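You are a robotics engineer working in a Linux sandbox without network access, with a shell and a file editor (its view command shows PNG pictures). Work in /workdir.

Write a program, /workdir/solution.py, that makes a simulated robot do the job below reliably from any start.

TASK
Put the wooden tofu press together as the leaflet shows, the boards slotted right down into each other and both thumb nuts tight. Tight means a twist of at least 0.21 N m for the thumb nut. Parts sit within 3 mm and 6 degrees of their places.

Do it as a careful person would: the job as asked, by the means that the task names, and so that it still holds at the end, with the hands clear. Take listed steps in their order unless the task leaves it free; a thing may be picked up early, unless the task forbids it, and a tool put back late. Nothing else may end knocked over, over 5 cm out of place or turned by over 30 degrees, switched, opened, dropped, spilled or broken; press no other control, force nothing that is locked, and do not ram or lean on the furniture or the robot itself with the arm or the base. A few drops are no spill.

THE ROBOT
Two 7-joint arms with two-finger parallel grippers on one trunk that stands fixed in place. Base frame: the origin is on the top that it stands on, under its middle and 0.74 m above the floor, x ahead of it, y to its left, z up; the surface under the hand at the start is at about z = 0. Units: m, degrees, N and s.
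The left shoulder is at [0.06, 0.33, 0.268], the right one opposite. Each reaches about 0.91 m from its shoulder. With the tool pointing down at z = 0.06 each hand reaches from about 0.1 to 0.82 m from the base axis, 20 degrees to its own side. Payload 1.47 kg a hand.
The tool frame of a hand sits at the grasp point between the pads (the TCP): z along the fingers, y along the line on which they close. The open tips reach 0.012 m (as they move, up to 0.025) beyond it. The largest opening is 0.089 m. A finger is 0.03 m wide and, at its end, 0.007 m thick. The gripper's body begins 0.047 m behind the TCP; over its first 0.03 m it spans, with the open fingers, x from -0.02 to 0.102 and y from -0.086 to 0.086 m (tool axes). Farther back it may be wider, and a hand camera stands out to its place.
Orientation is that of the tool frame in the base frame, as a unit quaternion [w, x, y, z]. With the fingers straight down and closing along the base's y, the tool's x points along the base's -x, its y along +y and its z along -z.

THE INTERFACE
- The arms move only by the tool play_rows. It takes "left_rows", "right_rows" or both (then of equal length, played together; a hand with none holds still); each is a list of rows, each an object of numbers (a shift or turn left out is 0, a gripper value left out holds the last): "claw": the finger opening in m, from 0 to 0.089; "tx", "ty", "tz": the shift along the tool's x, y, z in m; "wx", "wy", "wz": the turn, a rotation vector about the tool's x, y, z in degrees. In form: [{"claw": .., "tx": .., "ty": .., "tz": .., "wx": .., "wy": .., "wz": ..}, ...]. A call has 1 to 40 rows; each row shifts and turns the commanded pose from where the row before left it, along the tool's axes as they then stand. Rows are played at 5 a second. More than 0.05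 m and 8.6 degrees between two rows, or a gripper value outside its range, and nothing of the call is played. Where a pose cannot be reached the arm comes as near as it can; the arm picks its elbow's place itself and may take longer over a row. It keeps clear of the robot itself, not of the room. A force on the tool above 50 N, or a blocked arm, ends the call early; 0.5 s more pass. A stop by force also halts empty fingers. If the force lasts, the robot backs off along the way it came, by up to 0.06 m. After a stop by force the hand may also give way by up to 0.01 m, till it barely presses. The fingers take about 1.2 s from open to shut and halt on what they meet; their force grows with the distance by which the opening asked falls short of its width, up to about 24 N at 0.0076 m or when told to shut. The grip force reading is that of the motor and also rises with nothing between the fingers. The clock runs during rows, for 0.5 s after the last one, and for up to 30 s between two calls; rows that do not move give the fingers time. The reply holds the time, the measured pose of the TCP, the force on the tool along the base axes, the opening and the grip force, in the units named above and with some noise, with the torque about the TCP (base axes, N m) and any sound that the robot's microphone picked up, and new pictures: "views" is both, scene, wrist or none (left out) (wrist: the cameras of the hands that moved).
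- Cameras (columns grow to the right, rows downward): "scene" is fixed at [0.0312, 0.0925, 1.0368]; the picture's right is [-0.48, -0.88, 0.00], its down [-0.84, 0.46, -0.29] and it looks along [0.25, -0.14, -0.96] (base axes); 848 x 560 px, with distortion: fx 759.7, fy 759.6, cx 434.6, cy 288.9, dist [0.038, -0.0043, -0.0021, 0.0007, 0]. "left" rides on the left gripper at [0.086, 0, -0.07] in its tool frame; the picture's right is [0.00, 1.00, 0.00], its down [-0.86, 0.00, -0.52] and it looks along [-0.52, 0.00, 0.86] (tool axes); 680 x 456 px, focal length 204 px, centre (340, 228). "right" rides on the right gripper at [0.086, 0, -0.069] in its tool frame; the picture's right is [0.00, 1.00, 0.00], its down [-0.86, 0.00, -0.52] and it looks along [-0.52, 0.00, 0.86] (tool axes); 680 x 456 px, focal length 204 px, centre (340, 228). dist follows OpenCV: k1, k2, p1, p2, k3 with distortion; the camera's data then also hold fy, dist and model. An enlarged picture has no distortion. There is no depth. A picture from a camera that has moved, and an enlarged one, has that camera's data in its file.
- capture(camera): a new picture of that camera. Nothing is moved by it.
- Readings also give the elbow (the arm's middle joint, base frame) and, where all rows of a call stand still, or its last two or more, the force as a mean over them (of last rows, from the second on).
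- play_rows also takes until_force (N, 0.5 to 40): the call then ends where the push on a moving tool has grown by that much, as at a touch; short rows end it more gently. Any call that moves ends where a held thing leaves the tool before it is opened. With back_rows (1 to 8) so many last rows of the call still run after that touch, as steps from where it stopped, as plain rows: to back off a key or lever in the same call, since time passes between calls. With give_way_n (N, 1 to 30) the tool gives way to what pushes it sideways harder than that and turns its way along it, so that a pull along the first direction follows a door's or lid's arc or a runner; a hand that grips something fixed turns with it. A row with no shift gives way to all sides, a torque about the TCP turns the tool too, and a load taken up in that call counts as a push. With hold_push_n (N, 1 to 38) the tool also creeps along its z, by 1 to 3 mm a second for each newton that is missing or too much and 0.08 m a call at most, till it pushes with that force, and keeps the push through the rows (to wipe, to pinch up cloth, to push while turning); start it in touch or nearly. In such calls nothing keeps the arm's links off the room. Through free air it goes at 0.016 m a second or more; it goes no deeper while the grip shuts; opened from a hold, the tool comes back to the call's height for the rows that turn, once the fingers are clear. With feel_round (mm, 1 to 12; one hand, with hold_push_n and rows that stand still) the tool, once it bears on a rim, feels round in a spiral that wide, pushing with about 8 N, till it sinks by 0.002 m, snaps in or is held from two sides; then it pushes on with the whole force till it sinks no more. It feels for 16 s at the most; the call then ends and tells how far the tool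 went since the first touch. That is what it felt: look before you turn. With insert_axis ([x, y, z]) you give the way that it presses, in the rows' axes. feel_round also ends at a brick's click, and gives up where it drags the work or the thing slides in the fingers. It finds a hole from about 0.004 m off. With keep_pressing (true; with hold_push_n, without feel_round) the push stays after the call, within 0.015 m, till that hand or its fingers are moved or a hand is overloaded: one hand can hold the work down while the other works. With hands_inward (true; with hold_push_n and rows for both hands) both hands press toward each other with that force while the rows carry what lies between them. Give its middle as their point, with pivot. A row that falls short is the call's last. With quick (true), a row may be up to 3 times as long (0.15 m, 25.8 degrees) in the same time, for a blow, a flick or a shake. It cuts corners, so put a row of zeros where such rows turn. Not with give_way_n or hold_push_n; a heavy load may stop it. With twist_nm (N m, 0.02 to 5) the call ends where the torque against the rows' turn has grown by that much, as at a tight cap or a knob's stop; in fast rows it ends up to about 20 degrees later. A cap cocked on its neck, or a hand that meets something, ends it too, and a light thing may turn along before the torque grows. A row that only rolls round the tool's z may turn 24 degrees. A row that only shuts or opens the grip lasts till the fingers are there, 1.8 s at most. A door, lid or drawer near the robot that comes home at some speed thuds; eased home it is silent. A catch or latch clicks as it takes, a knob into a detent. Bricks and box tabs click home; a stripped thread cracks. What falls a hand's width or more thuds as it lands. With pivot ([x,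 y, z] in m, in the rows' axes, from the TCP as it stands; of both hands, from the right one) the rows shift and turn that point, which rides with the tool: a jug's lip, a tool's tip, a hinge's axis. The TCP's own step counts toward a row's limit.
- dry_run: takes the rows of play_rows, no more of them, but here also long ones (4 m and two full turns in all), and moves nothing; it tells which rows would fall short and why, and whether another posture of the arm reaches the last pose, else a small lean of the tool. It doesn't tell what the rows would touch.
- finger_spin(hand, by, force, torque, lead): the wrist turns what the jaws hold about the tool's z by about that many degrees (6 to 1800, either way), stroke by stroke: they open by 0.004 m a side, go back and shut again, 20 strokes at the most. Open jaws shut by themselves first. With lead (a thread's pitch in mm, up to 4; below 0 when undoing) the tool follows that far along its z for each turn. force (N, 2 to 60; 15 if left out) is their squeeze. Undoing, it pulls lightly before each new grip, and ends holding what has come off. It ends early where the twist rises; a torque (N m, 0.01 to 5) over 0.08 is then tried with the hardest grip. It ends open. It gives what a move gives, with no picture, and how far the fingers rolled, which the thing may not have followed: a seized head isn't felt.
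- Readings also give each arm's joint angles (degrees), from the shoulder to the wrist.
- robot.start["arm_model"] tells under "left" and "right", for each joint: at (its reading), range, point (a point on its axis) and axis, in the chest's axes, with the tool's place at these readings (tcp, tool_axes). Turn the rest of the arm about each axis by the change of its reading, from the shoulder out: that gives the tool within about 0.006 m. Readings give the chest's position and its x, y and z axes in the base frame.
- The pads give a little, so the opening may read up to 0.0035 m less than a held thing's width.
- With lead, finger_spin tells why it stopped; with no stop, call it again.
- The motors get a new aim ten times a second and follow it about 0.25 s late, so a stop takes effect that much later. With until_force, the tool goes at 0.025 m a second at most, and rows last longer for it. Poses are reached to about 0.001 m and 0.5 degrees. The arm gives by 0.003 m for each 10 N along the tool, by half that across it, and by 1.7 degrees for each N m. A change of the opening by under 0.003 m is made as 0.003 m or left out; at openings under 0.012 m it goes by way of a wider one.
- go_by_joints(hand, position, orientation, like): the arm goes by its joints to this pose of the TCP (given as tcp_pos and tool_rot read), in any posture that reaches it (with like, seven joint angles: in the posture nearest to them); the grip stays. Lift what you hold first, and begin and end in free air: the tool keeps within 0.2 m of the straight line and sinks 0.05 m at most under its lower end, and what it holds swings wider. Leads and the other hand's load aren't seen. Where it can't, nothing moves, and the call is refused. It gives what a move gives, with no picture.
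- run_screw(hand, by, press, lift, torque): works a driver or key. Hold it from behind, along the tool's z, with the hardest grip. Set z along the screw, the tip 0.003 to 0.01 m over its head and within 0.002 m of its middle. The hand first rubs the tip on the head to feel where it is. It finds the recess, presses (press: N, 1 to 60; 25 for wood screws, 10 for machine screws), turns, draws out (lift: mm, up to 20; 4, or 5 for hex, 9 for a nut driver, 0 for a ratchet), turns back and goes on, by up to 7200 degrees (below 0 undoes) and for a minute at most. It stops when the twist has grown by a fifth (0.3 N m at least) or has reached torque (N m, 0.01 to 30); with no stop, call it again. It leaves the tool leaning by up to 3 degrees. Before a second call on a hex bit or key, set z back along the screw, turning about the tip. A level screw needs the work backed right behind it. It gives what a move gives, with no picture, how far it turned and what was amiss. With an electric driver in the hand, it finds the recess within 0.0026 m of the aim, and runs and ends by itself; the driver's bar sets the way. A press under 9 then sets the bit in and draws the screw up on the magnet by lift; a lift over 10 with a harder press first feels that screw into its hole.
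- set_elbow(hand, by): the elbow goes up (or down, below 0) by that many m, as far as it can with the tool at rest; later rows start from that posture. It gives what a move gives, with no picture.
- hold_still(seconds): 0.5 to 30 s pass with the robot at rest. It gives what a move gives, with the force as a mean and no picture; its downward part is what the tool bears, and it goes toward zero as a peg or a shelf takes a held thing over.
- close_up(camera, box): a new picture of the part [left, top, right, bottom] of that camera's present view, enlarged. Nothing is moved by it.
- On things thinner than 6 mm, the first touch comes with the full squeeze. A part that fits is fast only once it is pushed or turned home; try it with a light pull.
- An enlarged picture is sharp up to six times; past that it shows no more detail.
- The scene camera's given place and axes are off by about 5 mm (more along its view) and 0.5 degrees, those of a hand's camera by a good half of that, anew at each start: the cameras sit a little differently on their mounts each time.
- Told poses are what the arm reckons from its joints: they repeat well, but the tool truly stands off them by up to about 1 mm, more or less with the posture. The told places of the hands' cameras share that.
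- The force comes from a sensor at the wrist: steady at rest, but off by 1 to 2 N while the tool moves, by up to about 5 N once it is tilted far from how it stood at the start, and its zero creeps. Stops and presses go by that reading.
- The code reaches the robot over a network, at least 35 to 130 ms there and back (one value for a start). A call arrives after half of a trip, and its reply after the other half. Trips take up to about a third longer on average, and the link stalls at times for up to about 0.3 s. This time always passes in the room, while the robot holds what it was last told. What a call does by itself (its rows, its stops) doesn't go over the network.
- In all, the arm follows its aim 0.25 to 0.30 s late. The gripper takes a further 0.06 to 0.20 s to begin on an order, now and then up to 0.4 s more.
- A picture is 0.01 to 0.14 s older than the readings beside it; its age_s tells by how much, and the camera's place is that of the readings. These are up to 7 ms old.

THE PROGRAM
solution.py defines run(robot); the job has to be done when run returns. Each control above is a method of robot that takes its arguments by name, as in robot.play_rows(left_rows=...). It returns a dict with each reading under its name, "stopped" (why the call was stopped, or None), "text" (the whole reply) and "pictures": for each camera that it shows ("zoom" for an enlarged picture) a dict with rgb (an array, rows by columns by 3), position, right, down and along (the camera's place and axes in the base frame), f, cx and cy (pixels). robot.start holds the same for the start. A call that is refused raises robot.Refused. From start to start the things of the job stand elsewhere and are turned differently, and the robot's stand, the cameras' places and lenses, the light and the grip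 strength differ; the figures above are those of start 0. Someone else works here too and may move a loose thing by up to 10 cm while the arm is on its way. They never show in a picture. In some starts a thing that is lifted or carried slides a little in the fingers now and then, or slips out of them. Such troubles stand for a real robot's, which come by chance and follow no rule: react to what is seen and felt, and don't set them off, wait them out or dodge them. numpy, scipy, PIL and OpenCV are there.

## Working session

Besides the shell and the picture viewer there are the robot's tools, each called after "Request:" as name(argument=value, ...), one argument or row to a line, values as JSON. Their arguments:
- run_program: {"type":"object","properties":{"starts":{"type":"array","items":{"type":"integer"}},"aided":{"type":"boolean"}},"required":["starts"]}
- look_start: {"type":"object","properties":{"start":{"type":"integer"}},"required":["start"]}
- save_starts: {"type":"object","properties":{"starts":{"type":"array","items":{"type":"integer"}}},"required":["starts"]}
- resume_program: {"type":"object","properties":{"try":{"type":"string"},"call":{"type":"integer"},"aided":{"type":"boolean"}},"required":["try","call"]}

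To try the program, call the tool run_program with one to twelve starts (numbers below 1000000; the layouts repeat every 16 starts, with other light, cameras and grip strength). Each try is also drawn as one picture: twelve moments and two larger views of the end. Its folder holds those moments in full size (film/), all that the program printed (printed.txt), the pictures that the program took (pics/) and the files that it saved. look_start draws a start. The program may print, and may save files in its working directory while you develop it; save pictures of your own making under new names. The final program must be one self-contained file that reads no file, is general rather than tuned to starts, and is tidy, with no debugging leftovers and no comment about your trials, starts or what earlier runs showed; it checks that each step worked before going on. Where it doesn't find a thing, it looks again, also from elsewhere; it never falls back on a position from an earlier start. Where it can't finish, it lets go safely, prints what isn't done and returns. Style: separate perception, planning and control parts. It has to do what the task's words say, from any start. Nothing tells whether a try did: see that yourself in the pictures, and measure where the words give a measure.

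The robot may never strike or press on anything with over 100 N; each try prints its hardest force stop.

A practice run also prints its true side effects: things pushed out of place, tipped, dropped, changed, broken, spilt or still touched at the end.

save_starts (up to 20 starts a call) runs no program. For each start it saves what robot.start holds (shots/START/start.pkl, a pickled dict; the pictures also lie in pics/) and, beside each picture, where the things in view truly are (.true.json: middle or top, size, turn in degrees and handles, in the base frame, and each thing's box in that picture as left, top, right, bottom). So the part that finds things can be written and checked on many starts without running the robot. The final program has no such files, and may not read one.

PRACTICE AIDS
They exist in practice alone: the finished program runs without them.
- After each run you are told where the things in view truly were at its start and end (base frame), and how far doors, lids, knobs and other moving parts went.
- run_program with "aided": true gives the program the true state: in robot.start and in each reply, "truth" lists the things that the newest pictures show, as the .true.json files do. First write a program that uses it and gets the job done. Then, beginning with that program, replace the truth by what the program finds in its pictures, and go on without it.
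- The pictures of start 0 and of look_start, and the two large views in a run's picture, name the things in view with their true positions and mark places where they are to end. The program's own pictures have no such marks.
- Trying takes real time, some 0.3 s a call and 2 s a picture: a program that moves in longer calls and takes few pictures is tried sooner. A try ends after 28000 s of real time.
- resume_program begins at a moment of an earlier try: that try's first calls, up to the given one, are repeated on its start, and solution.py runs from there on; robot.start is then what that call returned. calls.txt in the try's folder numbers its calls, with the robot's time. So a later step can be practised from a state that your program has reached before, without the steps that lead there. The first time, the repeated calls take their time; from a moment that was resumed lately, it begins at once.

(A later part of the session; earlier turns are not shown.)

```bash
cd /workdir/src; cat 30_view.py 32_fit.py 34_find.py 36_stray.py; cat ../dev/dbg.py
```

```text
# =============================================================================
# Perception
# =============================================================================


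def told_frame(picture):
    axes = np.array([picture["right"], picture["down"], picture["along"]]).T
    return pose(picture["position"], squared_up(axes))


class View:
    """A picture and the place of its camera (x right, y down, z along the view)."""

    def __init__(self, picture, frame):
        self.frame = frame
        self.focal = float(picture["f"])
        self.centre = np.array([picture["cx"], picture["cy"]]) - 0.5
        self.rgb = cv2.GaussianBlur(np.asarray(picture["rgb"], np.float32), (0, 0), 0.7)
        self.size = np.array(self.rgb.shape[1::-1])
        self.covered = np.zeros(self.rgb.shape[:2], np.uint8)
        self.colours = {}    # see colours_of

    @property
    def eye(self):
        return self.frame[:3, 3]

    def small(self):
        """The picture at half its size."""
        return cv2.resize(self.rgb, self.size // 2, interpolation=cv2.INTER_AREA)

    @property
    def logs(self):
        """The logarithms of the three colours."""
        return np.log(self.small + 10).transpose(2, 0, 1)

    def project(self, points):
        local = apply(inverse(self.frame), points)
        return self.centre + self.focal * local[..., :2] / np.maximum(local[..., 2:], 1e-6)

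    def on_level(self, pixels, height=0.0):
        """Where the lines of sight through these pixels meet a level plane."""
        rays = (np.asarray(pixels, float) - self.centre) / self.focal @ self.frame[:3, :2].T + self.frame[:3, 2]
        return self.eye + rays * (height - self.eye[2]) / np.minimum(rays[..., 2:], -1e-6)

    def without(self, things=(), balls=(), grow=2 * MM):
        """This view less the pixels that these (shape, pose) pairs and balls take up, grown by that much."""
        view = copy.copy(self)
        view.covered = self.covered.copy()
        hulls = [(apply(place, corners)[:, None] + grow * SPHERE).reshape(-1, 3)
                 for shape, place in things for corners in shape.corners]
        for points in hulls + [centre + (radius + grow) * SPHERE for *centre, radius in balls]:
            points = points[apply(inverse(self.frame), points)[:, 2] > 5 * MM]
            if len(points) > 2:
                pixels = np.clip(np.rint(self.project(points)), -20000, 20000).astype(np.int32)
                cv2.fillConvexPoly(view.covered, cv2.convexHull(pixels), 1)
        return view

    def shows(self, pixels, border=3):
        inside = ((pixels >= border) & (pixels <= self.size - 1 - border)).all(-1)
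        columns, rows = np.moveaxis(np.rint(np.where(inside[..., None], pixels, 0)).astype(int), -1, 0)
        return inside & (self.covered[rows, columns] == 0)

    def sample(self, image, pixels):
        """What an image of this view, of any size, holds at these pixels."""
        pixels = np.float32((pixels + 0.5) * (image.shape[1] / self.size[0]) - 0.5)
        return cv2.remap(image, pixels[..., 0], pixels[..., 1], cv2.INTER_LINEAR, borderMode=cv2.BORDER_REPLICATE)

    def contrast_across(self, pixels, normals, reach):
        """Colour steps, relative to the brightness, at whole pixels along each normal."""
        steps = np.arange(-reach - 1, reach + 2)
        lines = pixels[:, None] + steps[:, None] * normals[:, None]
        aside = normals[:, None, ::-1] * (1, -1)
        colours = sum(self.sample(self.rgb, lines + k * aside) for k in (-1.5, 0, 1.5)) / 3
        rise = np.linalg.norm(colours[:, 2:] - colours[:, :-2], axis=2)
        return rise, rise / (colours[:, 1:-1].mean(2) + 40)
@dataclass
class Fit:
    """A fitted pose and how well the pictures bear it out."""
    pose: np.ndarray
    support: float = 0.0     # the share of its edge samples that lie on edges
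    count: int = 0           # their number
    weakest: float = 0.0     # that share among the samples that tell the most about any one shift

    @property
    def quality(self):
        return (self.support + self.weakest) / 2

    @property
    def evidence(self):
        """The edge samples that were borne out, less those that were not."""
        return self.count * (2 - 1 / max(self.support, 0.01))


EDGE_CONTRAST = 0.045    # the least colour step that counts as an edge
EDGE_NOISE = 2.0         # pixels; generous, since the errors along one edge go together
SHAPE_ERROR = 0.3 * MM


def seen_edges(view, shape, place, blockers=()):
    """The shape's edge samples that the view should show: points, pixels and normals in the picture."""
    eye = apply(inverse(place), view.eye)
    points, tangents = shape.edges_from(eye)
    keep = ~shape.hides(eye, points, -0.7 * MM)
    points, tangents = apply(place, points[keep]), tangents[keep] @ place[:3, :3].T
    pixels = view.project(points)
    course = view.project(points + 0.1 * MM * tangents) - pixels
    keep = view.shows(pixels) & (np.linalg.norm(unit(points - view.eye) - tangents, axis=1) > 0.05)
    for other, other_place in blockers:
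        back = inverse(other_place)
        keep[keep] = ~other.hides(apply(back, view.eye), apply(back, points[keep]), 1.2 * MM)
    return points[keep], pixels[keep], unit(course[keep])[:, ::-1] * (1, -1)


def edge_slopes(view, points, normals, pivot):
    """How far each edge point moves along its normal, in pixels, as the shape moves about the pivot."""
    local = apply(inverse(view.frame), points)
    depth = local[:, 2:]
    slope = np.c_[normals, -(normals * local[:, :2]).sum(1, keepdims=True) / depth] * view.focal / depth
    slope = slope @ view.frame[:3, :3].T @ pivot[:3, :3]
    return np.c_[slope, np.cross(apply(inverse(pivot), points), slope)]


def nearest_edges(view, pixels, normals, width):
    """For each sample, the way along its normal to the likeliest edge and that edge's contrast."""
    reach = int(np.ceil(2.5 * width)) + 1
    rise, contrast = view.contrast_across(pixels, normals, reach)
    steps = np.arange(-reach + 1, reach)
    peak = (rise[:, 1:-1] >= rise[:, :-2]) & (rise[:, 1:-1] > rise[:, 2:])
    appeal = peak * np.sqrt(contrast[:, 1:-1]) * np.exp(-0.5 * (steps / width) ** 2)
    best, rows = appeal.argmax(1) + 1, np.arange(len(pixels))
    before, at, after = rise[rows, best - 1], rise[rows, best], rise[rows, best + 1]
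    fine = 0.5 * (before - after) / np.minimum(before - 2 * at + after, -1e-6)
    return best - reach + np.clip(fine, -0.5, 0.5), contrast[rows, best] * (appeal.max(1) > 0)


def search_edges(views, shape, guess, sigma, pivot, blockers):
    """The move about the pivot, within the given spreads, that lays the most edges on contrast."""
    reach, slopes, profiles = 60, [], []
    for view in views:
        points, pixels, normals = seen_edges(view, shape, guess, blockers)
        if len(points):
            pick = slice(None, None, 1 + len(points) // 300)
            slopes.append(edge_slopes(view, points[pick], normals[pick], pivot))
            contrast = view.contrast_across(pixels[pick], normals[pick], reach)[1]
            profiles.append(np.tanh(contrast / (4 * EDGE_CONTRAST)))
    if not slopes:
        return np.zeros(6)
    slopes, profiles = np.vstack(slopes) * sigma, np.vstack(profiles)
    profiles -= ndimage.uniform_filter1d(profiles, 15, axis=1, mode="nearest")
    scatter = np.sqrt((slopes ** 2).sum(1).mean())
    # The few samples that alone tell about some freedom get a louder voice.
    leverage = (slopes @ np.linalg.inv(slopes.T @ slopes + np.eye(6)) * slopes).sum(1)
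    votes = (leverage / leverage.sum() + 1 / len(slopes)) / 2
    random, rows = np.random.default_rng(0), np.arange(len(slopes))
    moves = np.zeros((1, 6))
    for shrink, count in ((1.3, 4000), (0.4, 2000), (0.15, 1500), (0.05, 1000)):
        tries = moves[np.arange(count) % len(moves)] + shrink * random.standard_normal((count, 6))
        tries = np.where(random.random((count, 6)) < 0.1, 1.3 * random.standard_normal((count, 6)), tries)
        tries = np.r_[moves, tries * (sigma > 0)]
        smooth = ndimage.gaussian_filter1d(profiles, np.clip(0.2 * shrink * scatter, 0.7, 3.0), axis=1)
        ways = np.clip(np.rint(tries @ slopes.T).astype(int), -reach, reach) + reach
        merit = smooth[rows, ways] @ votes - 0.002 * (tries ** 2).sum(1)
        moves = tries[np.argsort(-merit)[:count // 100]]
    return moves[0] * sigma


def fit_edges(views, shape, guess, sigma, pivot=None, blockers=(), search=True):
    """Refine a shape's pose on the edges of the views.

    sigma holds the guess's uncertainty as shifts along and turns about the pivot's axes; a zero
    keeps that freedom fixed. Blockers are (shape, pose) pairs that may stand in the way.
    """
    sigma = np.asarray(sigma, float)
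    pivot = guess if pivot is None else pivot
    hold = inverse(pivot) @ guess
    move = search_edges(views, shape, guess, sigma, pivot, blockers) if search else np.zeros(6)
    for width in (4.0, 3.0, 2.0, 2.0, 1.5, 1.5, 1.5):
        moved = pivot @ pose(move[:3], move[3:])
        slopes, ways, contrast = [], [], []
        for view in views:
            points, pixels, normals = seen_edges(view, shape, moved @ hold, blockers)
            if len(points):
                slopes.append(edge_slopes(view, points, normals, moved))
                way, strength = nearest_edges(view, pixels, normals, width)
                ways.append(way)
                contrast.append(strength)
        if sum(map(len, ways)) < 12:
            return Fit(guess)
        shifts = np.vstack(slopes)[:, :3]
        slopes, ways, contrast = np.vstack(slopes) * sigma, np.concatenate(ways), np.concatenate(contrast)
        variance = EDGE_NOISE ** 2 + ((SHAPE_ERROR * shifts) ** 2).sum(1)
        trust = np.clip(contrast / EDGE_CONTRAST - 0.5, 0, 2) / 2 / variance
        scaled, step = move / np.maximum(sigma, 1e-12), np.zeros(6)
        for _ in range(4):
            weights = trust / (1 + ((ways - slopes @ step) / (0.45 * width)) ** 2) ** 2
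            normal = slopes.T @ (weights[:, None] * slopes) + np.eye(6)
            step = np.linalg.solve(normal, slopes.T @ (weights * ways) - scaled)
        move = move + step * sigma
        borne = (np.abs(ways - slopes @ step) < 1.3) & (contrast > EDGE_CONTRAST)
    telling = (unit(shifts) @ circle(12)[:6].T) ** 2
    return Fit(pivot @ pose(move[:3], move[3:]) @ hold, borne.mean(), int(borne.sum()),
               (borne @ telling / np.maximum(telling.sum(0), 1e-12)).min())
class Area:
    """A grid over a rectangle of the table."""

    CELL = 2.5 * MM

    def __init__(self, low, high):
        self.grid = np.moveaxis(np.mgrid[low[0]:high[0]:self.CELL, low[1]:high[1]:self.CELL], 0, -1)

    @classmethod
    def about(cls, place, reach):
        return cls(place[:2, 3] - reach, place[:2, 3] + reach)

    def points(self, level):
        return np.dstack([self.grid, np.full(self.grid.shape[:2], level)])

    def laid_out(self, view, image, level):
        """What an image of the view holds at that level above each cell; nan where it is not shown."""
        pixels = view.project(self.points(level))
        return np.where(view.shows(pixels, -0.49), view.sample(image, pixels), np.nan)

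    def creases(self, view, level):
        return creases_in([self.laid_out(view, channel, level) for channel in view.logs], 0.06)


def creases_in(layers, contrast):
    """A picture's edges as complex numbers: how far they exceed that contrast, and twice their direction."""
    slopes = np.array([ndimage.sobel(layer, 0) + 1j * ndimage.sobel(layer, 1) for layer in layers]) / 8
    strength = contrast ** 2 + (np.abs(slopes) ** 2).sum(0)
    return np.where(np.isnan(strength), np.nan, np.nan_to_num((slopes ** 2).sum(0)) / np.nan_to_num(strength, nan=1))


WORK_AREA = Area((-0.06, -0.6), (0.45, 0.5))
TABLE_AREA = Area((-0.13, -0.75), (0.6, 0.75))


def ramp(values, zero, one):
    return np.clip((values - zero) / (one - zero), 0, 1)


def mean_where_shown(layers):
    return np.nansum(layers, 0) / np.maximum(np.isfinite(layers).sum(0), 1)


def colours_of(view):
    """For each colour of the kit, how much each pixel has it; the grey table is the reference."""
    logs = np.log(view.small + 4)
    pixels = view.project(WORK_AREA.points(0.0)[::3, ::3])
    table = view.sample(logs, pixels)[view.shows(pixels)]
    table = table if len(table) > 100 else logs[::4, ::4].reshape(-1, 3)
    warmth = table[:, 0] - table[:, 2]
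    grey = np.median(table[np.abs(warmth - np.percentile(warmth, 25)) < 0.06], 0)
    red, green, blue = np.moveaxis(logs - grey, 2, 0)
    warmth, lightness = red - blue, (red + green + blue) / 3
    hue = (red - green) / np.maximum(warmth, 0.05)
    wood, rubber = ramp(warmth, 0.08, 0.2), ramp(green - np.maximum(red, blue), 0.1, 0.3)
    plain = ramp(warmth, 0.25, 0.12) * (1 - rubber)
    black = ndimage.grey_closing(plain * (0.35 + 0.65 * ramp(lightness, 0.1, -1.5)), 5)    # over a nut's brass ring
    return {"wood": wood, "dark": wood * ramp(hue, 0.5, 0.6), "pale": wood * ramp(hue, 0.42, 0.37),
            "orange": wood * ramp(hue, 0.68, 0.58), "green": rubber,
            "white": plain * ramp(lightness, 0.1, 0.35), "black": black}


def beyond_footprint(kind, yaw, offsets):
    """How far outside a thing's footprint the points at these offsets from it lie."""
    length, width, middle = kind.footprint
    x, y = np.moveaxis(offsets @ flat(0, 0, yaw)[:2, :2] - (0, middle), -1, 0)
    return np.hypot(x, y) - width / 2 if kind.round else np.maximum(np.abs(x) - length / 2, np.abs(y) - width / 2)


def likeness(kind, yaw, filling, creases):
    """For each cell, how well the thing's colour fills its footprint there and edges run round it."""
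    length, width, middle = kind.footprint
    band = np.clip(0.3 * width, 8 * MM, 15 * MM)
    cells = int((np.hypot(length, width) / 2 + abs(middle) + band) / Area.CELL) + 2
    beyond = beyond_footprint(kind, yaw, np.mgrid[-cells:cells + 1, -cells:cells + 1].transpose(1, 2, 0) * Area.CELL)
    inside, outside, rim = beyond < 0, (beyond > MM) & (beyond < band), np.abs(beyond) < 0.7 * Area.CELL
    along_x, along_y = np.gradient(beyond, Area.CELL)
    outline = (along_x + 1j * along_y) ** 2 * rim / rim.sum()
    pairs = (filling, inside / inside.sum() - outside / outside.sum()), (creases.real, outline.real), \
        (creases.imag, outline.imag)
    return sum(cv2.filter2D(np.float32(layer), -1, np.float32(kernel), borderType=cv2.BORDER_CONSTANT)
               for layer, kernel in pairs) / 2


def likely_places(kind, views, area, count):
    """The places that look most like the thing, as (score, pose) pairs."""
    filling = mean_where_shown([np.minimum(*(area.laid_out(view, view.colours[kind.colour], level)
                                             for level in (0.0, kind.slab))) for view in views])
    creases = mean_where_shown([area.creases(view, kind.slab) for view in views])
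    yaws = [0] if kind.round else np.arange(-115, -64, 2) * DEG if kind is LEAFLET else np.arange(0, 180, 4) * DEG
< truncated lines 294-352 >
...oat32(np.dstack([creases.real, creases.imag]))
        self.creases = [cv2.GaussianBlur(creases, (0, 0), blur) * float(np.hypot(1, blur)) for blur in self.BLURS]
        random, samples = np.random.default_rng(0), kind.shape.samples
        self.samples = random.permutation(samples[samples[:, 13] == 0])[:90]
        self.skin = random.permutation(kind.shape.skin(6 * MM))[:40]

    def colour_at(self, points):
        pixels = self.view.project(points)
        return np.where(self.view.shows(pixels), self.view.sample(self.filling, pixels), 0.4)

    def rate(self, places, sharpness):
        """For each pose, how well the thing's colour fills it and edges run along its own."""
        points, tangents, first, second = (self.samples[:, i:i + 3] for i in (0, 3, 6, 9))
        eyes = np.einsum("ni,nij->nj", self.view.eye - places[:, :3, 3], places[:, :3, :3])
        facing = np.maximum(*(eyes @ normals.T - (points * normals).sum(1) for normals in (first, second))) > 0
        pixels, further = (self.view.project(placed_all(places, points + k * tangents)) for k in (0, MM))
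        x, y = np.moveaxis(further - pixels, -1, 0)
        real, imaginary = np.moveaxis(self.view.sample(self.creases[sharpness], pixels), -1, 0)
        along = (real * (x * x - y * y) - imaginary * 2 * x * y) / (x * x + y * y + 0.05)
        groups = np.c_[np.abs(tangents[:, 0]) > 0.7, np.abs(tangents[:, 0]) <= 0.7].astype(float)
        edges = (np.clip(along, 0, 1) * facing) @ groups / np.maximum(facing @ groups, 1)
        return np.sqrt(edges.prod(1)) * self.colour_at(placed_all(places, self.skin)).mean(1)


def stray_sites(kind, clues, hints):
    """Patches of space in which the views see the thing's colour, the likeliest first, as their points and odds."""
    spots = np.stack([TABLE_AREA.points(level)[::3, ::3] for level in np.arange(0.005, 0.13, 0.01)], 2)
    odds = np.prod([clue.colour_at(spots.reshape(len(spots), -1, 3)) for clue in clues], 0).reshape(spots.shape[:3])
    odds = odds ** 3 * np.exp(-spots[..., 2] / 0.05)
    ground, reach = spots[:, :, 0, :2], kind.footprint[0] / 2 + 0.03
    promise = ndimage.gaussian_filter(odds.sum(2), kind.footprint[1] / (9 * Area.CELL) + 1) ** 0.5
    promise *= np.exp(-np.min([np.linalg.norm(ground - hint[:2, 3], axis=2) for hint in hints], 0) / 0.1)
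    while promise.max() > 0:
        ways = np.linalg.norm(ground - ground.reshape(-1, 2)[promise.argmax()], axis=2)
        yield spots[ways < reach].reshape(-1, 3), odds[ways < reach].ravel()
        promise[ways < reach] = 0


def random_places(site, skin, random, count):
    """Poses that a fallen thing may have, each with a point of its skin at a point of the site."""
    spots, odds = site
    spots = random.choice(spots, count, p=odds / odds.sum())
    angles = random.uniform(-np.pi, np.pi, (count, 3))
    angles[:, 0] = np.where(random.random(count) < 0.5, angles[:, 0], random.integers(4, size=count) * np.pi / 2)
    angles[:, 1] *= random.choice((0.05, 0.15, 0.5), count)
    places = np.tile(np.eye(4), (count, 1, 1))
    places[:, :3, :3] = Rotation.from_euler("xyz", angles).as_matrix()
    places[:, :3, 3] = spots - (places[:, :3, :3] @ random.choice(skin, count)[..., None])[..., 0]
    return places


def levers_of(points):
    """How far the points typically lie from each of the axes through their middle."""
    return np.sqrt(points.var(0).sum() - points.var(0))


def jostled(places, corners, random, spread):
    """The poses, each shifted and turned by about that much at its corners, and kept above the table."""
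    moves = spread * random.standard_normal((len(places), 6)) * random.choice((0.3, 0.7, 1.5), (len(places), 1))
    steps = np.tile(np.eye(4), (len(places), 1, 1))
    steps[:, :3, :3] = Rotation.from_rotvec(moves[:, 3:] / levers_of(corners)).as_matrix()
    steps[:, :3, 3] = moves[:, :3] + corners.mean(0) - steps[:, :3, :3] @ corners.mean(0)
    places = places @ steps
    places[:, 2, 3] -= np.minimum(placed_all(places, corners)[..., 2].min(1), 0)
    return places


def stray_places(kind, clues, site, random):
    """The likeliest poses of a fallen thing at a site: random ones climb, and the best go on."""
    corners = kind.corners

    def rate(places, sharpness):
        batches = np.array_split(places, len(places) // 2000 + 1)
        return np.concatenate([sum(clue.rate(batch, sharpness) for clue in clues) for batch in batches]) / len(clues)

    places = jostled(random_places(site, clues[0].skin, random, 30000), corners, random, 0.0)
    for sharpness, climbers, rounds, spread in ((0, 4000, 25, 6 * MM), (1, 1000, 50, 4 * MM), (2, 250, 100, 2 * MM)):
        scores = rate(places, sharpness)
        best = np.argsort(-scores)[:climbers]
        places, scores = places[best], scores[best]
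        for _ in range(rounds):
            tries = jostled(places, corners, random, spread)
            ratings = rate(tries, sharpness)
            places[ratings > scores], scores = tries[ratings > scores], np.maximum(ratings, scores)
    places = places[np.argsort(-scores)]
    cells = np.rint(placed_all(places, kind.middle[None])[:, 0] / (6 * MM))
    return places[np.sort(np.unique(cells, axis=0, return_index=True)[1])[:16]]


def find_stray(kind, views, known, guesses, hints):
    """The best fit of a thing in any pose: at one of the guessed poses, or else at a site near the hinted places."""
    clues, random, room = [Clues(view, kind, known) for view in views], np.random.default_rng(0), Room(known)
    sigma = 4 * MM / np.r_[1, 1, 1, levers_of(kind.corners)]
    sigma[3:] = np.minimum(sigma[3:], 7 * DEG)

    def merit(fit):
        skin = apply(fit.pose, clues[0].skin)
        possible = np.median(room.gaps(skin)) > -MM and skin[:, 2].min() > -4 * MM
        return possible * fit.evidence * np.mean([clue.colour_at(skin[None]) for clue in clues])

    def refined(place):
        return fit_edges(views, kind.shape, place, sigma, place @ pose(kind.middle), known)

    best = Fit(pose())
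    searches = (stray_places(kind, clues, site, random) for site in stray_sites(kind, clues, hints))
    for places in itertools.chain([guesses], itertools.islice(searches, 3)):
        best = max([best, *map(refined, places)], key=merit)
        for _ in range(12 * (merit(best) > 0)):
            best = max(best, refined(jostled(best.pose[None], kind.corners, random, 5 * MM)[0]), key=merit)
        if best.quality > 0.85:
            break
    return replace(best, pose=kind.plainest(best.pose))
# ---- development logging (not part of the final program)
import pickle,time,os,re
np.set_printoptions(precision=2,suppress=True,linewidth=220)
_LOG=open('log.txt','w',buffering=1); _S=dict(n=0,calls=0,t=0.0); _print=print
_TR=open('track.txt','w',buffering=1)
def _l(*a): _print('%4d %6.1f'%(_S['calls'],_S['t']),*a,file=_LOG)
def print(*a): _print(*a); _l('>>>',*a)
def mmdeg(v): return np.r_[v[:3]/MM,v[3:]/DEG]
def _draw(view,shape,place,bl):
    im=np.clip(view.rgb[...,::-1],0,255).astype(np.uint8).copy()
    pts,pix,nrm=seen_edges(view,shape,place,bl)
    if len(pts):
        way,c=nearest_edges(view,pix,nrm,1.5)
        for p,w,k in zip(pix,way,c):
            cv2.circle(im,tuple(np.round(p*16).astype(int)),16,(0,255,0) if abs(w)<1.3 and k>EDGE_CONTRAST else (0,0,255),-1,cv2.LINE_AA,4)
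    return im
_fe=fit_edges
def fit_edges(views,shape,guess,sigma,pivot=None,blockers=(),search=True):
    f=_fe(views,shape,guess,sigma,pivot,blockers,search); _S['last']=(views,shape,guess,blockers); _S['args']=(sigma,pivot); return f
_KINDS={'tofu press base':BASE,'drain plate':PLATE,'long side board':LONG_BOARD,'short end board':SHORT_BOARD,'wooden plunger':PLUNGER,'press bar':BAR,'rubber buffer':BUFFER,'thumb nut':NUT,'leaflet':LEAFLET,'lr':RACKS[LONG_BOARD],'sr':RACKS[SHORT_BOARD]}
def _name(shape):
    for n,k in _KINDS.items():
        if k.shape is shape: return n
    if shape is MAST: return 'mast'
    return next((o/1000 for o in range(-2,92) if gripper_shape(o/1000) is shape),None)
def _err(shape,place):
    n=_name(shape); c=apply(place,(0,0,np.ptp(np.vstack(shape.corners)[:,2])/2))
    e=[(c-t['centre'])@place[:3,:3]/MM for t in _S.get('truth') or [] if t['name']==n]
    tl=[t['tilt'] for t in _S.get('truth') or [] if t['name']==n]; i=np.argmin(np.linalg.norm(e,axis=1)) if e else 0
    return 'ERR %s'%e[i].round(1)+(' tilt %.0f/%d'%(tilt_of(place)/DEG,tl[i]) if tl[i]>2 or tilt_of(place)>.05 else '') if e else ''
_vi=View.__init__
def _view_init(v,picture,frame): _vi(v,picture,frame); v.picture={k:picture[k] for k in ('f','cx','cy')}; v.picture['rgb']=np.clip(picture['rgb'],0,255).astype(np.uint8)
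View.__init__=_view_init
def _pack(v):
    p=v.picture
    return dict(png=cv2.imencode('.png',np.clip(np.asarray(p['rgb']),0,255).astype(np.uint8))[1],f=p['f'],cx=p['cx'],cy=p['cy'],frame=v.frame,covered=cv2.imencode('.png',v.covered)[1])
def _wrap_sight(name):
    fn=globals()[name]
    def w(hand,world,*a):
        f=fn(hand,world,*a); views,shape,guess,bl=_S['last']; _S['n']+=1
        tag=name[6:]; d=offset(guess,f.pose)
        if tag=='held': d=offset(pose(guess[:3,3],hand.tool[:3,:3]),f.pose@pose(turn=guess[:3,:3].T@hand.tool[:3,:3])); tag+='%.1f'%(a[-1]/MM)
        _l('  see#%d'%_S['n'],tag,'s%.2f w%.2f n%d'%(f.support,f.weakest,f.count),mmdeg(d),_err(shape,f.pose))
        os.makedirs('d',exist_ok=True)
        pickle.dump(dict(views=[_pack(v) for v in views],shape=_name(shape),guess=guess,args=_S['args'],bl=[(_name(s),p) for s,p in bl],pose=f.pose,truth=_S.get('truth')),open('d/%03d.pkl'%_S['n'],'wb'))
        cv2.imwrite('d/%03d_%s.jpg'%(_S['n'],tag),np.hstack([cv2.resize(_draw(v,shape,f.pose,bl),(680,456)) for v in views]),[1,80])
        return f
    globals()[name]=w
for _n in [n for n in list(globals()) if n.startswith('sight_')]: _wrap_sight(_n)
def _wrap(cls,name,before=None,after=None):
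    fn=getattr(cls,name)
    def w(self,*a,**k):
        if before: before(self,*a,**k)
        r=fn(self,*a,**k)
        if after: after(self,r,*a,**k)
        return r
    setattr(cls,name,w)
def _after_read(h,r,reply):
    _S['t']=reply.get('time_s',_S['t'])
    if h.stopped: _l('  stop',h.name,re.sub(r'stopped in | \(\w+ hand\)|the force on the tool changed by as much as was asked|; the commanded.*','',h.stopped)[:90],'F',h.force,'op %.1f'%(h.opening/MM),'z %.1f'%(h.tool[2,3]/MM))
    if reply.get('heard'): _l('  HEARD',reply['heard'])
    _TR.write('%d %s %s %.4f\n'%(_S['calls'],h.name,' '.join('%.4f'%x for x in h.posture),h.opening))
    _S['grip']=reply.get(h.name+'_gripper_force')
_wrap(Hand,'read',after=_after_read)
_wrap(Hand,'calibrate',after=lambda h,f:_l('cal',h.name,'%.2f'%f.support,mmdeg(offset(h.told_mount,h.mount))))
_wrap(Fitter,'press_home',after=lambda f,r:_l('  PRESSED',r))
_wrap(Taker,'slide',before=lambda t:_l('== SLIDE',t.kind.name,t.hand.name,t.thing.pose[:3,3]/MM,t.transfer.shift/MM,'cost %.1f'%t.transfer.cost))
_wrap(Hand,'swing',after=lambda h,r,p:not len(p) or h.arm.apart(h.posture,p[-1])<.035 or _l('  swing failed',h.name,np.degrees(h.posture).round(),np.degrees(p).round()))
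def _after_play(h,r,rows,**k):
    if 'hold_push_n' in k and 'wz' in rows[0]: _S.setdefault('tw',[]).append((h.twist,h.opening,h.force[2]))
_wrap(Hand,'play',after=_after_play)
_wrap(Hand,'mean_twist',after=lambda h,r,c:_S.__setitem__('rest',r))
_wrap(Screwer,'brisk_stroke',after=lambda s,r:_S.__setitem__('spins',_S.get('spins',0)+1))
def _after_slow(s,r):
    t=np.array(_S.pop('tw')); _l('  SLOW after',_S.get('spins'),'borne %.3f'%r,'rest %.3f'%_S['rest'],'tw',' '.join('%d'%round(100*(x-_S['rest'])) for x in t[:,0]),'| op',' '.join('%d'%round(x*1e4-300) for x in t[:,1]),'| Fz %.1f'%t[:,2].mean())
_wrap(Screwer,'slow_stroke',after=_after_slow)
_wrap(Taker,'take',before=lambda t:(_S.__setitem__('spins',0),_l('== TAKE',t.kind.name,t.hand.name,'cost %.1f'%t.transfer.cost,t.thing.pose[:3,3]/MM,'tilt %.0f'%(tilt_of(t.thing.pose)/DEG),'grasp',mmdeg(offset(DOWN,inverse(t.grasp.held)))[[0,4]])))
_wrap(Taker,'grip',after=lambda t,r:_l('  gripped %.1f'%(t.hand.opening/MM),_S['grip'],mmdeg(offset(inverse(t.grasp.held),inverse(t.hand.load.held)))))
_wrap(Fitter,'approach',before=lambda f:_l('-- FIT',f.kind.name))
_wrap(Fitter,'line_up',after=lambda f,r,h,a:_l('  lined %.0f'%(h/MM),mmdeg(offset(raised(f.target,h),f.hand.part))))
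_wrap(Fitter,'lower',after=lambda f,r,h:_l('  lowered %.0f:'%(h/MM),mmdeg(offset(f.target,f.hand.part)),'F',f.hand.force,'op %.1f'%(f.hand.opening/MM)))
def _before_survey(s,world,wanted,hints):
    os.makedirs('d',exist_ok=True); T=lambda ts:[(_name(t.kind.shape),t.pose) for t in ts if t]
    pickle.dump(dict(wide=[_pack(v) for v in s.wide],sharp=[_pack(v) for v in s.sharp],base=T([world.base]),built=T(world.built),wanted=[_name(k.shape) for k in wanted],hints=hints,loose=T(world.loose),standing=T(world.standing),truth=_S.get('truth')),open('d/%03d_survey.pkl'%(_S['n']+1),'wb'))
def _after_survey(s,r,world,wanted,hints):
    _S['n']+=1; os.makedirs('d',exist_ok=True)
    _l('SURVEY#%d'%_S['n'],r,[(t.kind.name[:7],*(t.pose[:2,3]/MM).round().tolist(),round(yaw_of(t.pose)/DEG),*(['z%.0f t%.0f'%(t.pose[2,3]/MM,tilt_of(t.pose)/DEG),_err(t.kind.shape,t.pose)] if tilt_of(t.pose)>.01 else [])) for t in ([world.base] if world.base else [])+world.loose+world.standing])
    ims=[np.clip(v.rgb[...,::-1],0,255).astype(np.uint8) for v in s.sharp]
    cv2.imwrite('d/%03d_survey.jpg'%_S['n'],np.vstack(ims))
_wrap(Survey,'update',before=_before_survey,after=_after_survey)
class _Robot:
    def __init__(s,r): s.r=r; s.start=r.start; s.Refused=r.Refused
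    def __getattr__(s,n):
        f=getattr(s.r,n)
        def w(**k):
            _S['calls']+=1
            try:
                r=f(**k)
                if r.get('truth'): _S['truth']=r['truth']['things'] if isinstance(r['truth'],dict) else r['truth']
                return r
            except s.r.Refused as e: _l('  REFUSED',n,str(e)[:200]); raise
        return w
_run=run
def run(robot):
    t=time.time(); _run(_Robot(robot)); _l('real %.0f s'%(time.time()-t))
_wrap(Fitter,'take_over',before=lambda f,t:_l('== TAKE OVER',f.kind.name,t.thing.pose[:3,3]/MM))
_ho=hand_over
def hand_over(crew,giver,posture): _l('== HAND OVER',giver.name); _ho(crew,giver,posture)
_sd=set_down
def set_down(crew,hand,reach): _l('== SET DOWN',hand.load.kind.name,reach.part[:3,3]/MM,'tilt %.0f'%(tilt_of(reach.part)/DEG)); _sd(crew,hand,reach)
import resource
_wrap(Job,'clear_hands',after=lambda j,r:_l('peak MB',resource.getrusage(resource.RUSAGE_SELF).ru_maxrss//1024))
def _after_move(h,r,*goals,**k):
    if not r and not h.stopped: _l('  SHORT',h.name,mmdeg(offset(h.tool,goals[-1])),np.degrees(h.posture).round(),_S.get('text','').replace('\n',' ')[:0]+str(_S.get('notes')))
_wrap(Hand,'move',after=_after_move)
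_wrap(Hand,'read',before=lambda h,reply:_S.update(text=reply.get('text',''),notes=[l[:250] for l in reply.get('text','').split('\n') if not re.match(r'left_|right_|chest|time_s',l)]))
```

```bash
cd /workdir; grep -nE "TRUE|READY|DROPPED|SET DOWN|HAND OVER|Setback|TAKE|CHOOSE" runs/043_start3/log.txt | cut -c1-220 | head -90
```

```text
4:  25   15.5    TRUE [([69.0, 206.0, 6.0], 0, -75.0)]
6:  39   15.5    TRUE [([120.0, -142.0, 9.0], 0, 148.0), ([169.0, -233.0, 9.0], 0, 76.0)]
7:  39   15.5 == TAKE thumb nut left cost 0.2 [ 121.14 -142.85    0.  ] tilt 0 grasp [0. 0.]
13:  52   80.0 #### READY 1 thumb nut
15:  58   93.5 DROPPED at [158.02 -63.27 122.22]
16:  58   93.5 >>> Setback: the thumb nut is not between the fingers.
18:  75   99.6    TRUE [([167.0, -133.0, 9.0], 0, 143.0), ([169.0, -233.0, 9.0], 0, 76.0)]
19:  75   99.6 == TAKE thumb nut left cost 0.2 [ 168.19 -133.57    0.01] tilt 0 grasp [0. 0.]
25:  88  153.5 #### READY 2 thumb nut
26:  92  164.7 DROPPED at [171.34 -50.19  85.52]
27:  92  164.7 >>> Setback: the thumb nut is not between the fingers.
29: 111  174.3    TRUE [([148.0, 27.0, 12.0], 33, 115.0), ([169.0, -233.0, 9.0], 0, 76.0)]
30: 112  196.9 == TAKE thumb nut left cost 0.7 [ 169.75 -231.79    1.42] tilt 2 grasp [0. 0.]
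32: 119  214.1 >>> Setback: there is no room to grip the thumb nut that way.
33: 119  214.1 == TAKE thumb nut left cost 0.9 [ 168.92 -232.91   -0.  ] tilt 0 grasp [0. 0.]
39: 132  236.9 #### READY 3 thumb nut
41: 135  243.7 DROPPED at [ 158.11 -241.1   149.39]
42: 135  243.7 >>> Setback: the thumb nut is not between the fingers.
45: 152  249.2    TRUE [([148.0, 27.0, 12.0], 33, 115.0), ([115.0, -213.0, 9.0], 180, 47.0)]
46: 152  249.2 == TAKE thumb nut left cost 5.5 [ 116.83 -213.37   18.69] tilt 177 grasp [ 9.69 -0.  ]
48: 158  299.1 >>> Setback: there is no room to grip the thumb nut that way.
49: 158  299.1 == TAKE thumb nut left cost 5.5 [ 114.85 -212.89   18.2 ] tilt 180 grasp [-13.71   0.  ]
55: 173  346.5 == SET DOWN thumb nut [142.33 -78.67  14.45] tilt 90
59: 184  385.5 == TAKE thumb nut right cost 6.2 [142.33 -78.67  14.45] tilt 90 grasp [16.85 -0.  ]
65: 197  407.8 == SET DOWN thumb nut [ 375. -425.    0.] tilt 0
69: 206  433.3 == TAKE thumb nut right cost 0.4 [ 375. -425.    0.] tilt 0 grasp [0. 0.]
72: 218  459.9 >>> Setback: there is no room to grip the thumb nut that way.
73: 218  459.9 == TAKE thumb nut right cost 0.4 [ 375.25 -424.39   -0.31] tilt 0 grasp [0. 0.]
76: 226  478.8 >>> Setback: there is no room to grip the thumb nut that way.
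77: 226  478.8 == TAKE thumb nut right cost 0.5 [ 375.76 -424.43   -0.25] tilt 0 grasp [0. 0.]
80: 238  505.0 >>> Setback: there is no room to grip the thumb nut that way.
81: 238  505.0 == TAKE thumb nut right cost 0.5 [ 376.22 -423.73   -0.11] tilt 0 grasp [0. 0.]
84: 248  526.6 >>> Setback: there is no room to grip the thumb nut that way.
85: 248  526.6 == TAKE thumb nut right cost 0.5 [ 375.24 -423.95   -0.17] tilt 0 grasp [0. 0.]
88: 259  550.6 >>> Setback: there is no room to grip the thumb nut that way.
89: 259  550.6 == TAKE thumb nut right cost 0.6 [ 376.39 -424.02   -0.21] tilt 0 grasp [0. 0.]
95: 276  579.2 #### READY 4 thumb nut
96: 281  593.2 DROPPED at [ 403.91 -409.28   67.93]
97: 281  593.2 >>> Setback: the thumb nut is not between the fingers.
99: 302  607.2    TRUE [([148.0, 27.0, 12.0], 33, 115.0), ([424.0, -352.0, 9.0], 180, 56.0)]
100: 303  639.9 == TAKE thumb nut left cost 5.3 [ 425.05 -351.63   19.48] tilt 179 grasp [ 9.69 -0.  ]
102: 309  654.9 >>> Setback: there is no room to grip the thumb nut that way.
103: 309  654.9 == TAKE thumb nut left cost 5.6 [ 424.28 -352.48   18.4 ] tilt 180 grasp [-13.71   0.  ]
109: 324  710.3 == SET DOWN thumb nut [142.33 -78.67  14.45] tilt 90
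113: 334  754.4 == TAKE thumb nut right cost 5.4 [142.33 -78.67  14.45] tilt 90 grasp [18.82 -0.  ]
119: 347  777.1 == SET DOWN thumb nut [150. -75.   0.] tilt 0
123: 353  791.5 >>> Setback: the thumb nut is not between the fingers.
125: 371  800.5    TRUE [([148.0, 27.0, 12.0], 33, 115.0), ([186.0, 70.0, 9.0], 180, -128.0)]
126: 371  800.5 == TAKE thumb nut left cost 0.0 [149.84  31.34   3.66] tilt 32 grasp [0. 0.]
128: 377  847.4 >>> Setback: there is no room to grip the thumb nut that way.
129: 377  847.4 >>> Setback: the thumb nut is out of reach.
132: 397  859.8    TRUE [([148.0, 27.0, 12.0], 33, 115.0), ([186.0, 70.0, 9.0], 180, -128.0)]
133: 398  892.6 == TAKE thumb nut left cost 0.7 [150.05  31.85   3.92] tilt 33 grasp [  3.41 -20.  ]
139: 413  917.4 == SET DOWN thumb nut [150. -50.   0.] tilt 0
143: 421  940.9 == TAKE thumb nut left cost 0.2 [150. -50.   0.] tilt 0 grasp [0. 0.]
149: 432  966.8 >>> Setback: the thumb nut is not between the fingers.
151: 448  971.0    TRUE [([192.0, 46.0, 16.0], 90, 66.0), ([186.0, 73.0, 9.0], 180, -125.0)]
152: 448  971.0 == TAKE thumb nut left cost 1.9 [184.69  50.2   15.48] tilt 90 grasp [-13.71  50.  ]
154: 454 1018.4 >>> Setback: there is no room to grip the thumb nut that way.
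155: 454 1018.4 >>> Setback: the thumb nut is out of reach.
158: 473 1028.6    TRUE [([192.0, 46.0, 16.0], 90, 66.0), ([186.0, 73.0, 9.0], 180, -125.0)]
159: 474 1061.5 == TAKE thumb nut left cost 2.3 [184.39  49.91  15.1 ] tilt 90 grasp [-13.71  50.  ]
161: 480 1075.9 >>> Setback: there is no room to grip the thumb nut that way.
162: 480 1075.9 >>> Setback: the thumb nut is out of reach.
```

```bash
cd /workdir; sed -n '28,38p;44,56p;69,94p;119,162p' runs/043_start3/log.txt | cut -c1-230 | grep -v SURVEY
```

```text
 111  174.3    TRUE [([148.0, 27.0, 12.0], 33, 115.0), ([169.0, -233.0, 9.0], 0, 76.0)]
 112  196.9 == TAKE thumb nut left cost 0.7 [ 169.75 -231.79    1.42] tilt 2 grasp [0. 0.]
 118  209.1   see#13 loose s0.89 w0.80 n24 [0. 0. 0. 0. 0. 0.] ERR [-0.1  0.1 -0.5]
 119  214.1 >>> Setback: there is no room to grip the thumb nut that way.
 119  214.1 == TAKE thumb nut left cost 0.9 [ 168.92 -232.91   -0.  ] tilt 0 grasp [0. 0.]
 124  224.3   see#14 loose s0.77 w0.73 n113 [0. 0. 0. 0. 0. 0.] ERR [ 0.2 -0.4 -0.3]
 127  229.8   see#15 loose s0.90 w0.88 n120 [  0.1    0.12   0.     0.     0.   -15.14] ERR [ 0.3 -0.2 -0.3]
 129  232.3   gripped 30.8 27.5 [-0.13  0.   -0.27  0.   -0.03  0.  ]
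 132  236.9   see#16 held0.5 s0.43 w0.38 n81 [-4.35  0.08 -0.59 -0.01 -0.06 -0.15] ERR [ 5.   0.3 -3.7]
 132  236.9   see#17 held6.0 s0.95 w0.92 n178 [ 0.2  -0.01 -4.03  0.01  0.3  -0.05] ERR [ 0.5  0.2 -0.2]
 152  249.2    TRUE [([148.0, 27.0, 12.0], 33, 115.0), ([115.0, -213.0, 9.0], 180, 47.0)]
 152  249.2 == TAKE thumb nut left cost 5.5 [ 116.83 -213.37   18.69] tilt 177 grasp [ 9.69 -0.  ]
 157  293.3   see#19 loose s0.89 w0.86 n255 [ -1.7   -0.3   -0.2    0.     0.   -16.31] ERR [-0.1 -0.1 -0.7] tilt 180/180
 158  299.1 >>> Setback: there is no room to grip the thumb nut that way.
 158  299.1 == TAKE thumb nut left cost 5.5 [ 114.85 -212.89   18.2 ] tilt 180 grasp [-13.71   0.  ]
 165  334.1   see#20 loose s0.94 w0.91 n303 [ -0.26  -0.07  -0.06   0.    -0.   -15.27] ERR [-0.4 -0.2 -0.8] tilt 180/180
 168  339.6   see#21 loose s0.87 w0.86 n251 [  0.39   0.25  -0.11   0.    -0.   -14.88] ERR [-0.1  0.1 -0.9] tilt 180/180
 170  342.1   gripped 30.8 28.3 [ 0.44  0.    0.34  0.    0.05 -0.  ]
 173  346.5   see#22 held0.5 s0.85 w0.82 n226 [ 0.04 -0.02 -0.05 -0.   -0.07 -0.02] ERR [ 0.2 -0.2 -0.8] tilt 180/180
 173  346.5   see#23 held6.0 s0.85 w0.83 n224 [ 0.09 -0.02 -0.06 -0.01 -0.32 -0.08] ERR [ 0.3 -0.2 -0.9] tilt 180/180
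 173  346.5 == SET DOWN thumb nut [142.33 -78.67  14.45] tilt 90
 177  361.2   see#24 held0.5 s0.79 w0.77 n209 [ 0.01  0.   -0.02  0.01 -0.21  0.13] ERR [ 0.9  0.4 -1. ] tilt 90/90
 206  433.3 == TAKE thumb nut right cost 0.4 [ 375. -425.    0.] tilt 0 grasp [0. 0.]
 214  449.7   see#32 loose s0.84 w0.84 n207 [0. 0. 0. 0. 0. 0.] ERR [-0.4 -1.4 -1. ]
 217  455.2   see#33 loose s0.87 w0.82 n193 [0. 0. 0. 0. 0. 0.] ERR [ 0.4 -0.9 -0.8]
 218  459.9 >>> Setback: there is no room to grip the thumb nut that way.
 218  459.9 == TAKE thumb nut right cost 0.4 [ 375.25 -424.39   -0.31] tilt 0 grasp [0. 0.]
 222  468.5   see#34 loose s0.75 w0.68 n185 [0. 0. 0. 0. 0. 0.] ERR [-1.  -0.7 -1. ]
 225  474.1   see#35 loose s0.91 w0.89 n203 [  0.59   0.12   0.29   0.     0.   -14.05] ERR [-0.5 -0.4 -0.7]
 226  478.8 >>> Setback: there is no room to grip the thumb nut that way.
 226  478.8 == TAKE thumb nut right cost 0.5 [ 375.76 -424.43   -0.25] tilt 0 grasp [0. 0.]
 234  494.7   see#36 loose s0.84 w0.82 n207 [0. 0. 0. 0. 0. 0.] ERR [ 0.   1.2 -1.2]
 237  500.3   see#37 loose s0.83 w0.80 n186 [0. 0. 0. 0. 0. 0.] ERR [ 0.8  1.  -0.6]
 238  505.0 >>> Setback: there is no room to grip the thumb nut that way.
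 238  505.0 == TAKE thumb nut right cost 0.5 [ 376.22 -423.73   -0.11] tilt 0 grasp [0. 0.]
 244  516.6   see#38 loose s0.84 w0.82 n207 [0. 0. 0. 0. 0. 0.] ERR [ 0.5 -1.1 -1. ]
 247  522.0   see#39 loose s0.92 w0.90 n204 [  0.56   0.13   0.37   0.     0.   -15.  ] ERR [ 1.  -0.8 -0.7]
 248  526.6 >>> Setback: there is no room to grip the thumb nut that way.
 248  526.6 == TAKE thumb nut right cost 0.5 [ 375.24 -423.95   -0.17] tilt 0 grasp [0. 0.]
 255  540.4   see#40 loose s0.72 w0.67 n179 [0. 0. 0. 0. 0. 0.] ERR [-0.7  1.  -1.1]
 258  545.9   see#41 loose s0.84 w0.82 n187 [0. 0. 0. 0. 0. 0.] ERR [ 0.1  1.  -0.7]
 259  550.6 >>> Setback: there is no room to grip the thumb nut that way.
 259  550.6 == TAKE thumb nut right cost 0.6 [ 376.39 -424.02   -0.21] tilt 0 grasp [0. 0.]
 268  567.6   see#42 loose s0.80 w0.80 n198 [0. 0. 0. 0. 0. 0.] ERR [-1.1 -0.  -1. ]
 271  572.9   see#43 loose s0.88 w0.85 n196 [  0.6    0.01   0.12   0.     0.   -16.11] ERR [-0.5  0.1 -0.9]
 273  575.2   gripped 30.8 28.0 [ 0.54  0.   -0.17  0.   -0.06  0.  ]
 276  579.2   see#44 held0.5 s0.96 w0.95 n185 [ 0.11  0.03 -0.12  0.07  0.22  0.37] ERR [-0.2 -0.1 -1.2]
 276  579.2   see#45 held6.0 s0.97 w0.97 n187 [ 0.31  0.02 -0.26  0.07  0.46  0.42] ERR [-0.3 -0.1 -1. ]
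 347  777.1 == SET DOWN thumb nut [150. -75.   0.] tilt 0
 352  787.1   see#58 held0.5 s0.17 w0.14 n37 [ 1.43 -0.23  0.16 -0.   -0.09  4.31] ERR [ 0.7 -0.5 -1.9] tilt 22/25
 352  787.1   see#59 held6.0 s0.29 w0.26 n68 [ 4.4  -0.04 -5.21 -0.   -1.78 -0.09] ERR [-1.8 -0.   3.9] tilt 24/25
 353  791.5   stop right row 6: the held thing left the tool F [-0.7  0.9  0.5] op 0.0 z 105.7
 353  791.5 >>> Setback: the thumb nut is not between the fingers.
 371  800.5    TRUE [([148.0, 27.0, 12.0], 33, 115.0), ([186.0, 70.0, 9.0], 180, -128.0)]
 371  800.5 == TAKE thumb nut left cost 0.0 [149.84  31.34   3.66] tilt 32 grasp [0. 0.]
 376  842.0   see#61 loose s0.89 w0.80 n42 [-0.6   0.31 -0.04  1.21  1.8  -1.46] ERR [ 0.4  0.1 -1.1] tilt 33/33
 377  847.4 >>> Setback: there is no room to grip the thumb nut that way.
 377  847.4 >>> Setback: the thumb nut is out of reach.
 379  853.7   swing failed left [ 41.  -1. -15.  67.  -2. 118. -41.] [[ 80.  -5. -80.  45.   0. 130.   0.]]
 397  859.8    TRUE [([148.0, 27.0, 12.0], 33, 115.0), ([186.0, 70.0, 9.0], 180, -128.0)]
 398  892.6 == TAKE thumb nut left cost 0.7 [150.05  31.85   3.92] tilt 33 grasp [  3.41 -20.  ]
 404  903.8   see#63 loose s0.84 w0.81 n191 [ 0.  0.  0. -0. -0. -0.] ERR [ 0.2  0.4 -0.5] tilt 33/33
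 407  909.2   see#64 loose s0.69 w0.59 n165 [ 0.  0.  0. -0.  0.  0.] ERR [-0.   0.1 -0.3] tilt 33/33
 410  913.3   gripped 31.2 27.6 [ 0.12  0.   -0.35  0.   -0.12  0.  ]
 413  917.4   see#65 held0.5 s0.87 w0.85 n199 [-0.27  0.08 -0.18  0.01 -0.34  1.33] ERR [-0.8  0.1 -0.1] tilt 33/33
 413  917.4   see#66 held6.0 s0.86 w0.84 n197 [-0.08  0.08 -0.37  0.01 -0.28  1.32] ERR [-1.   0.1  0. ] tilt 33/33
 413  917.4 == SET DOWN thumb nut [150. -50.   0.] tilt 0
 417  924.2   see#67 held0.5 s0.89 w0.88 n204 [-0.27  0.08 -0.17  0.01 -0.37  1.31] ERR [ 0.1  0.3 -0.5]
 417  924.2   see#68 held6.0 s0.90 w0.88 n205 [ 0.16  0.01 -0.14  0.02  0.02  0.03] ERR [-0.1  0.3 -0.4]
 419  935.0   stop left row 13:  F [-0.2  0.7  1.5] op 31.2 z 31.7
 421  940.9 == TAKE thumb nut left cost 0.2 [150. -50.   0.] tilt 0 grasp [0. 0.]
 425  955.1   see#69 loose s0.89 w0.87 n219 [ -0.19   0.29   0.01   0.     0.   -15.11] ERR [-0.3  0.2 -0.5]
 428  960.4   see#70 loose s0.93 w0.92 n207 [  0.16  -0.14   0.35   0.     0.   -14.68] ERR [-0.1  0.1 -0.1]
 430  962.9   gripped 31.9 28.1 [ 0.15  0.    0.48  0.   -0.15  0.  ]
 432  966.8   stop left row 10: the held thing left the tool F [-0.2  0.5  0.6] op 0.0 z 206.6
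 432  966.8   HEARD thud
 432  966.8 >>> Setback: the thumb nut is not between the fingers.
 448  971.0    TRUE [([192.0, 46.0, 16.0], 90, 66.0), ([186.0, 73.0, 9.0], 180, -125.0)]
 448  971.0 == TAKE thumb nut left cost 1.9 [184.69  50.2   15.48] tilt 90 grasp [-13.71  50.  ]
 453 1014.2   see#72 loose s0.99 w0.99 n104 [-0.34  1.71 -1.4  -0.41  0.01 30.  ] ERR [ 0.   0.7 -1.3] tilt 90/90
 454 1018.4 >>> Setback: there is no room to grip the thumb nut that way.
 454 1018.4 >>> Setback: the thumb nut is out of reach.
 455 1022.0   swing failed left [ 12.  -0.   0.  84.  17. 114. -12.] [[ 80.  -5. -80.  45.   0. 130.   0.]]
 473 1028.6    TRUE [([192.0, 46.0, 16.0], 90, 66.0), ([186.0, 73.0, 9.0], 180, -125.0)]
 474 1061.5 == TAKE thumb nut left cost 2.3 [184.39  49.91  15.1 ] tilt 90 grasp [-13.71  50.  ]
 479 1071.7   see#74 loose s0.99 w0.99 n100 [ 0.22  1.4  -1.36 -1.27 -0.35 30.  ] ERR [-0.   0.6 -1.4] tilt 90/90
 480 1075.9 >>> Setback: there is no room to grip the thumb nut that way.
 480 1075.9 >>> Setback: the thumb nut is out of reach.
```

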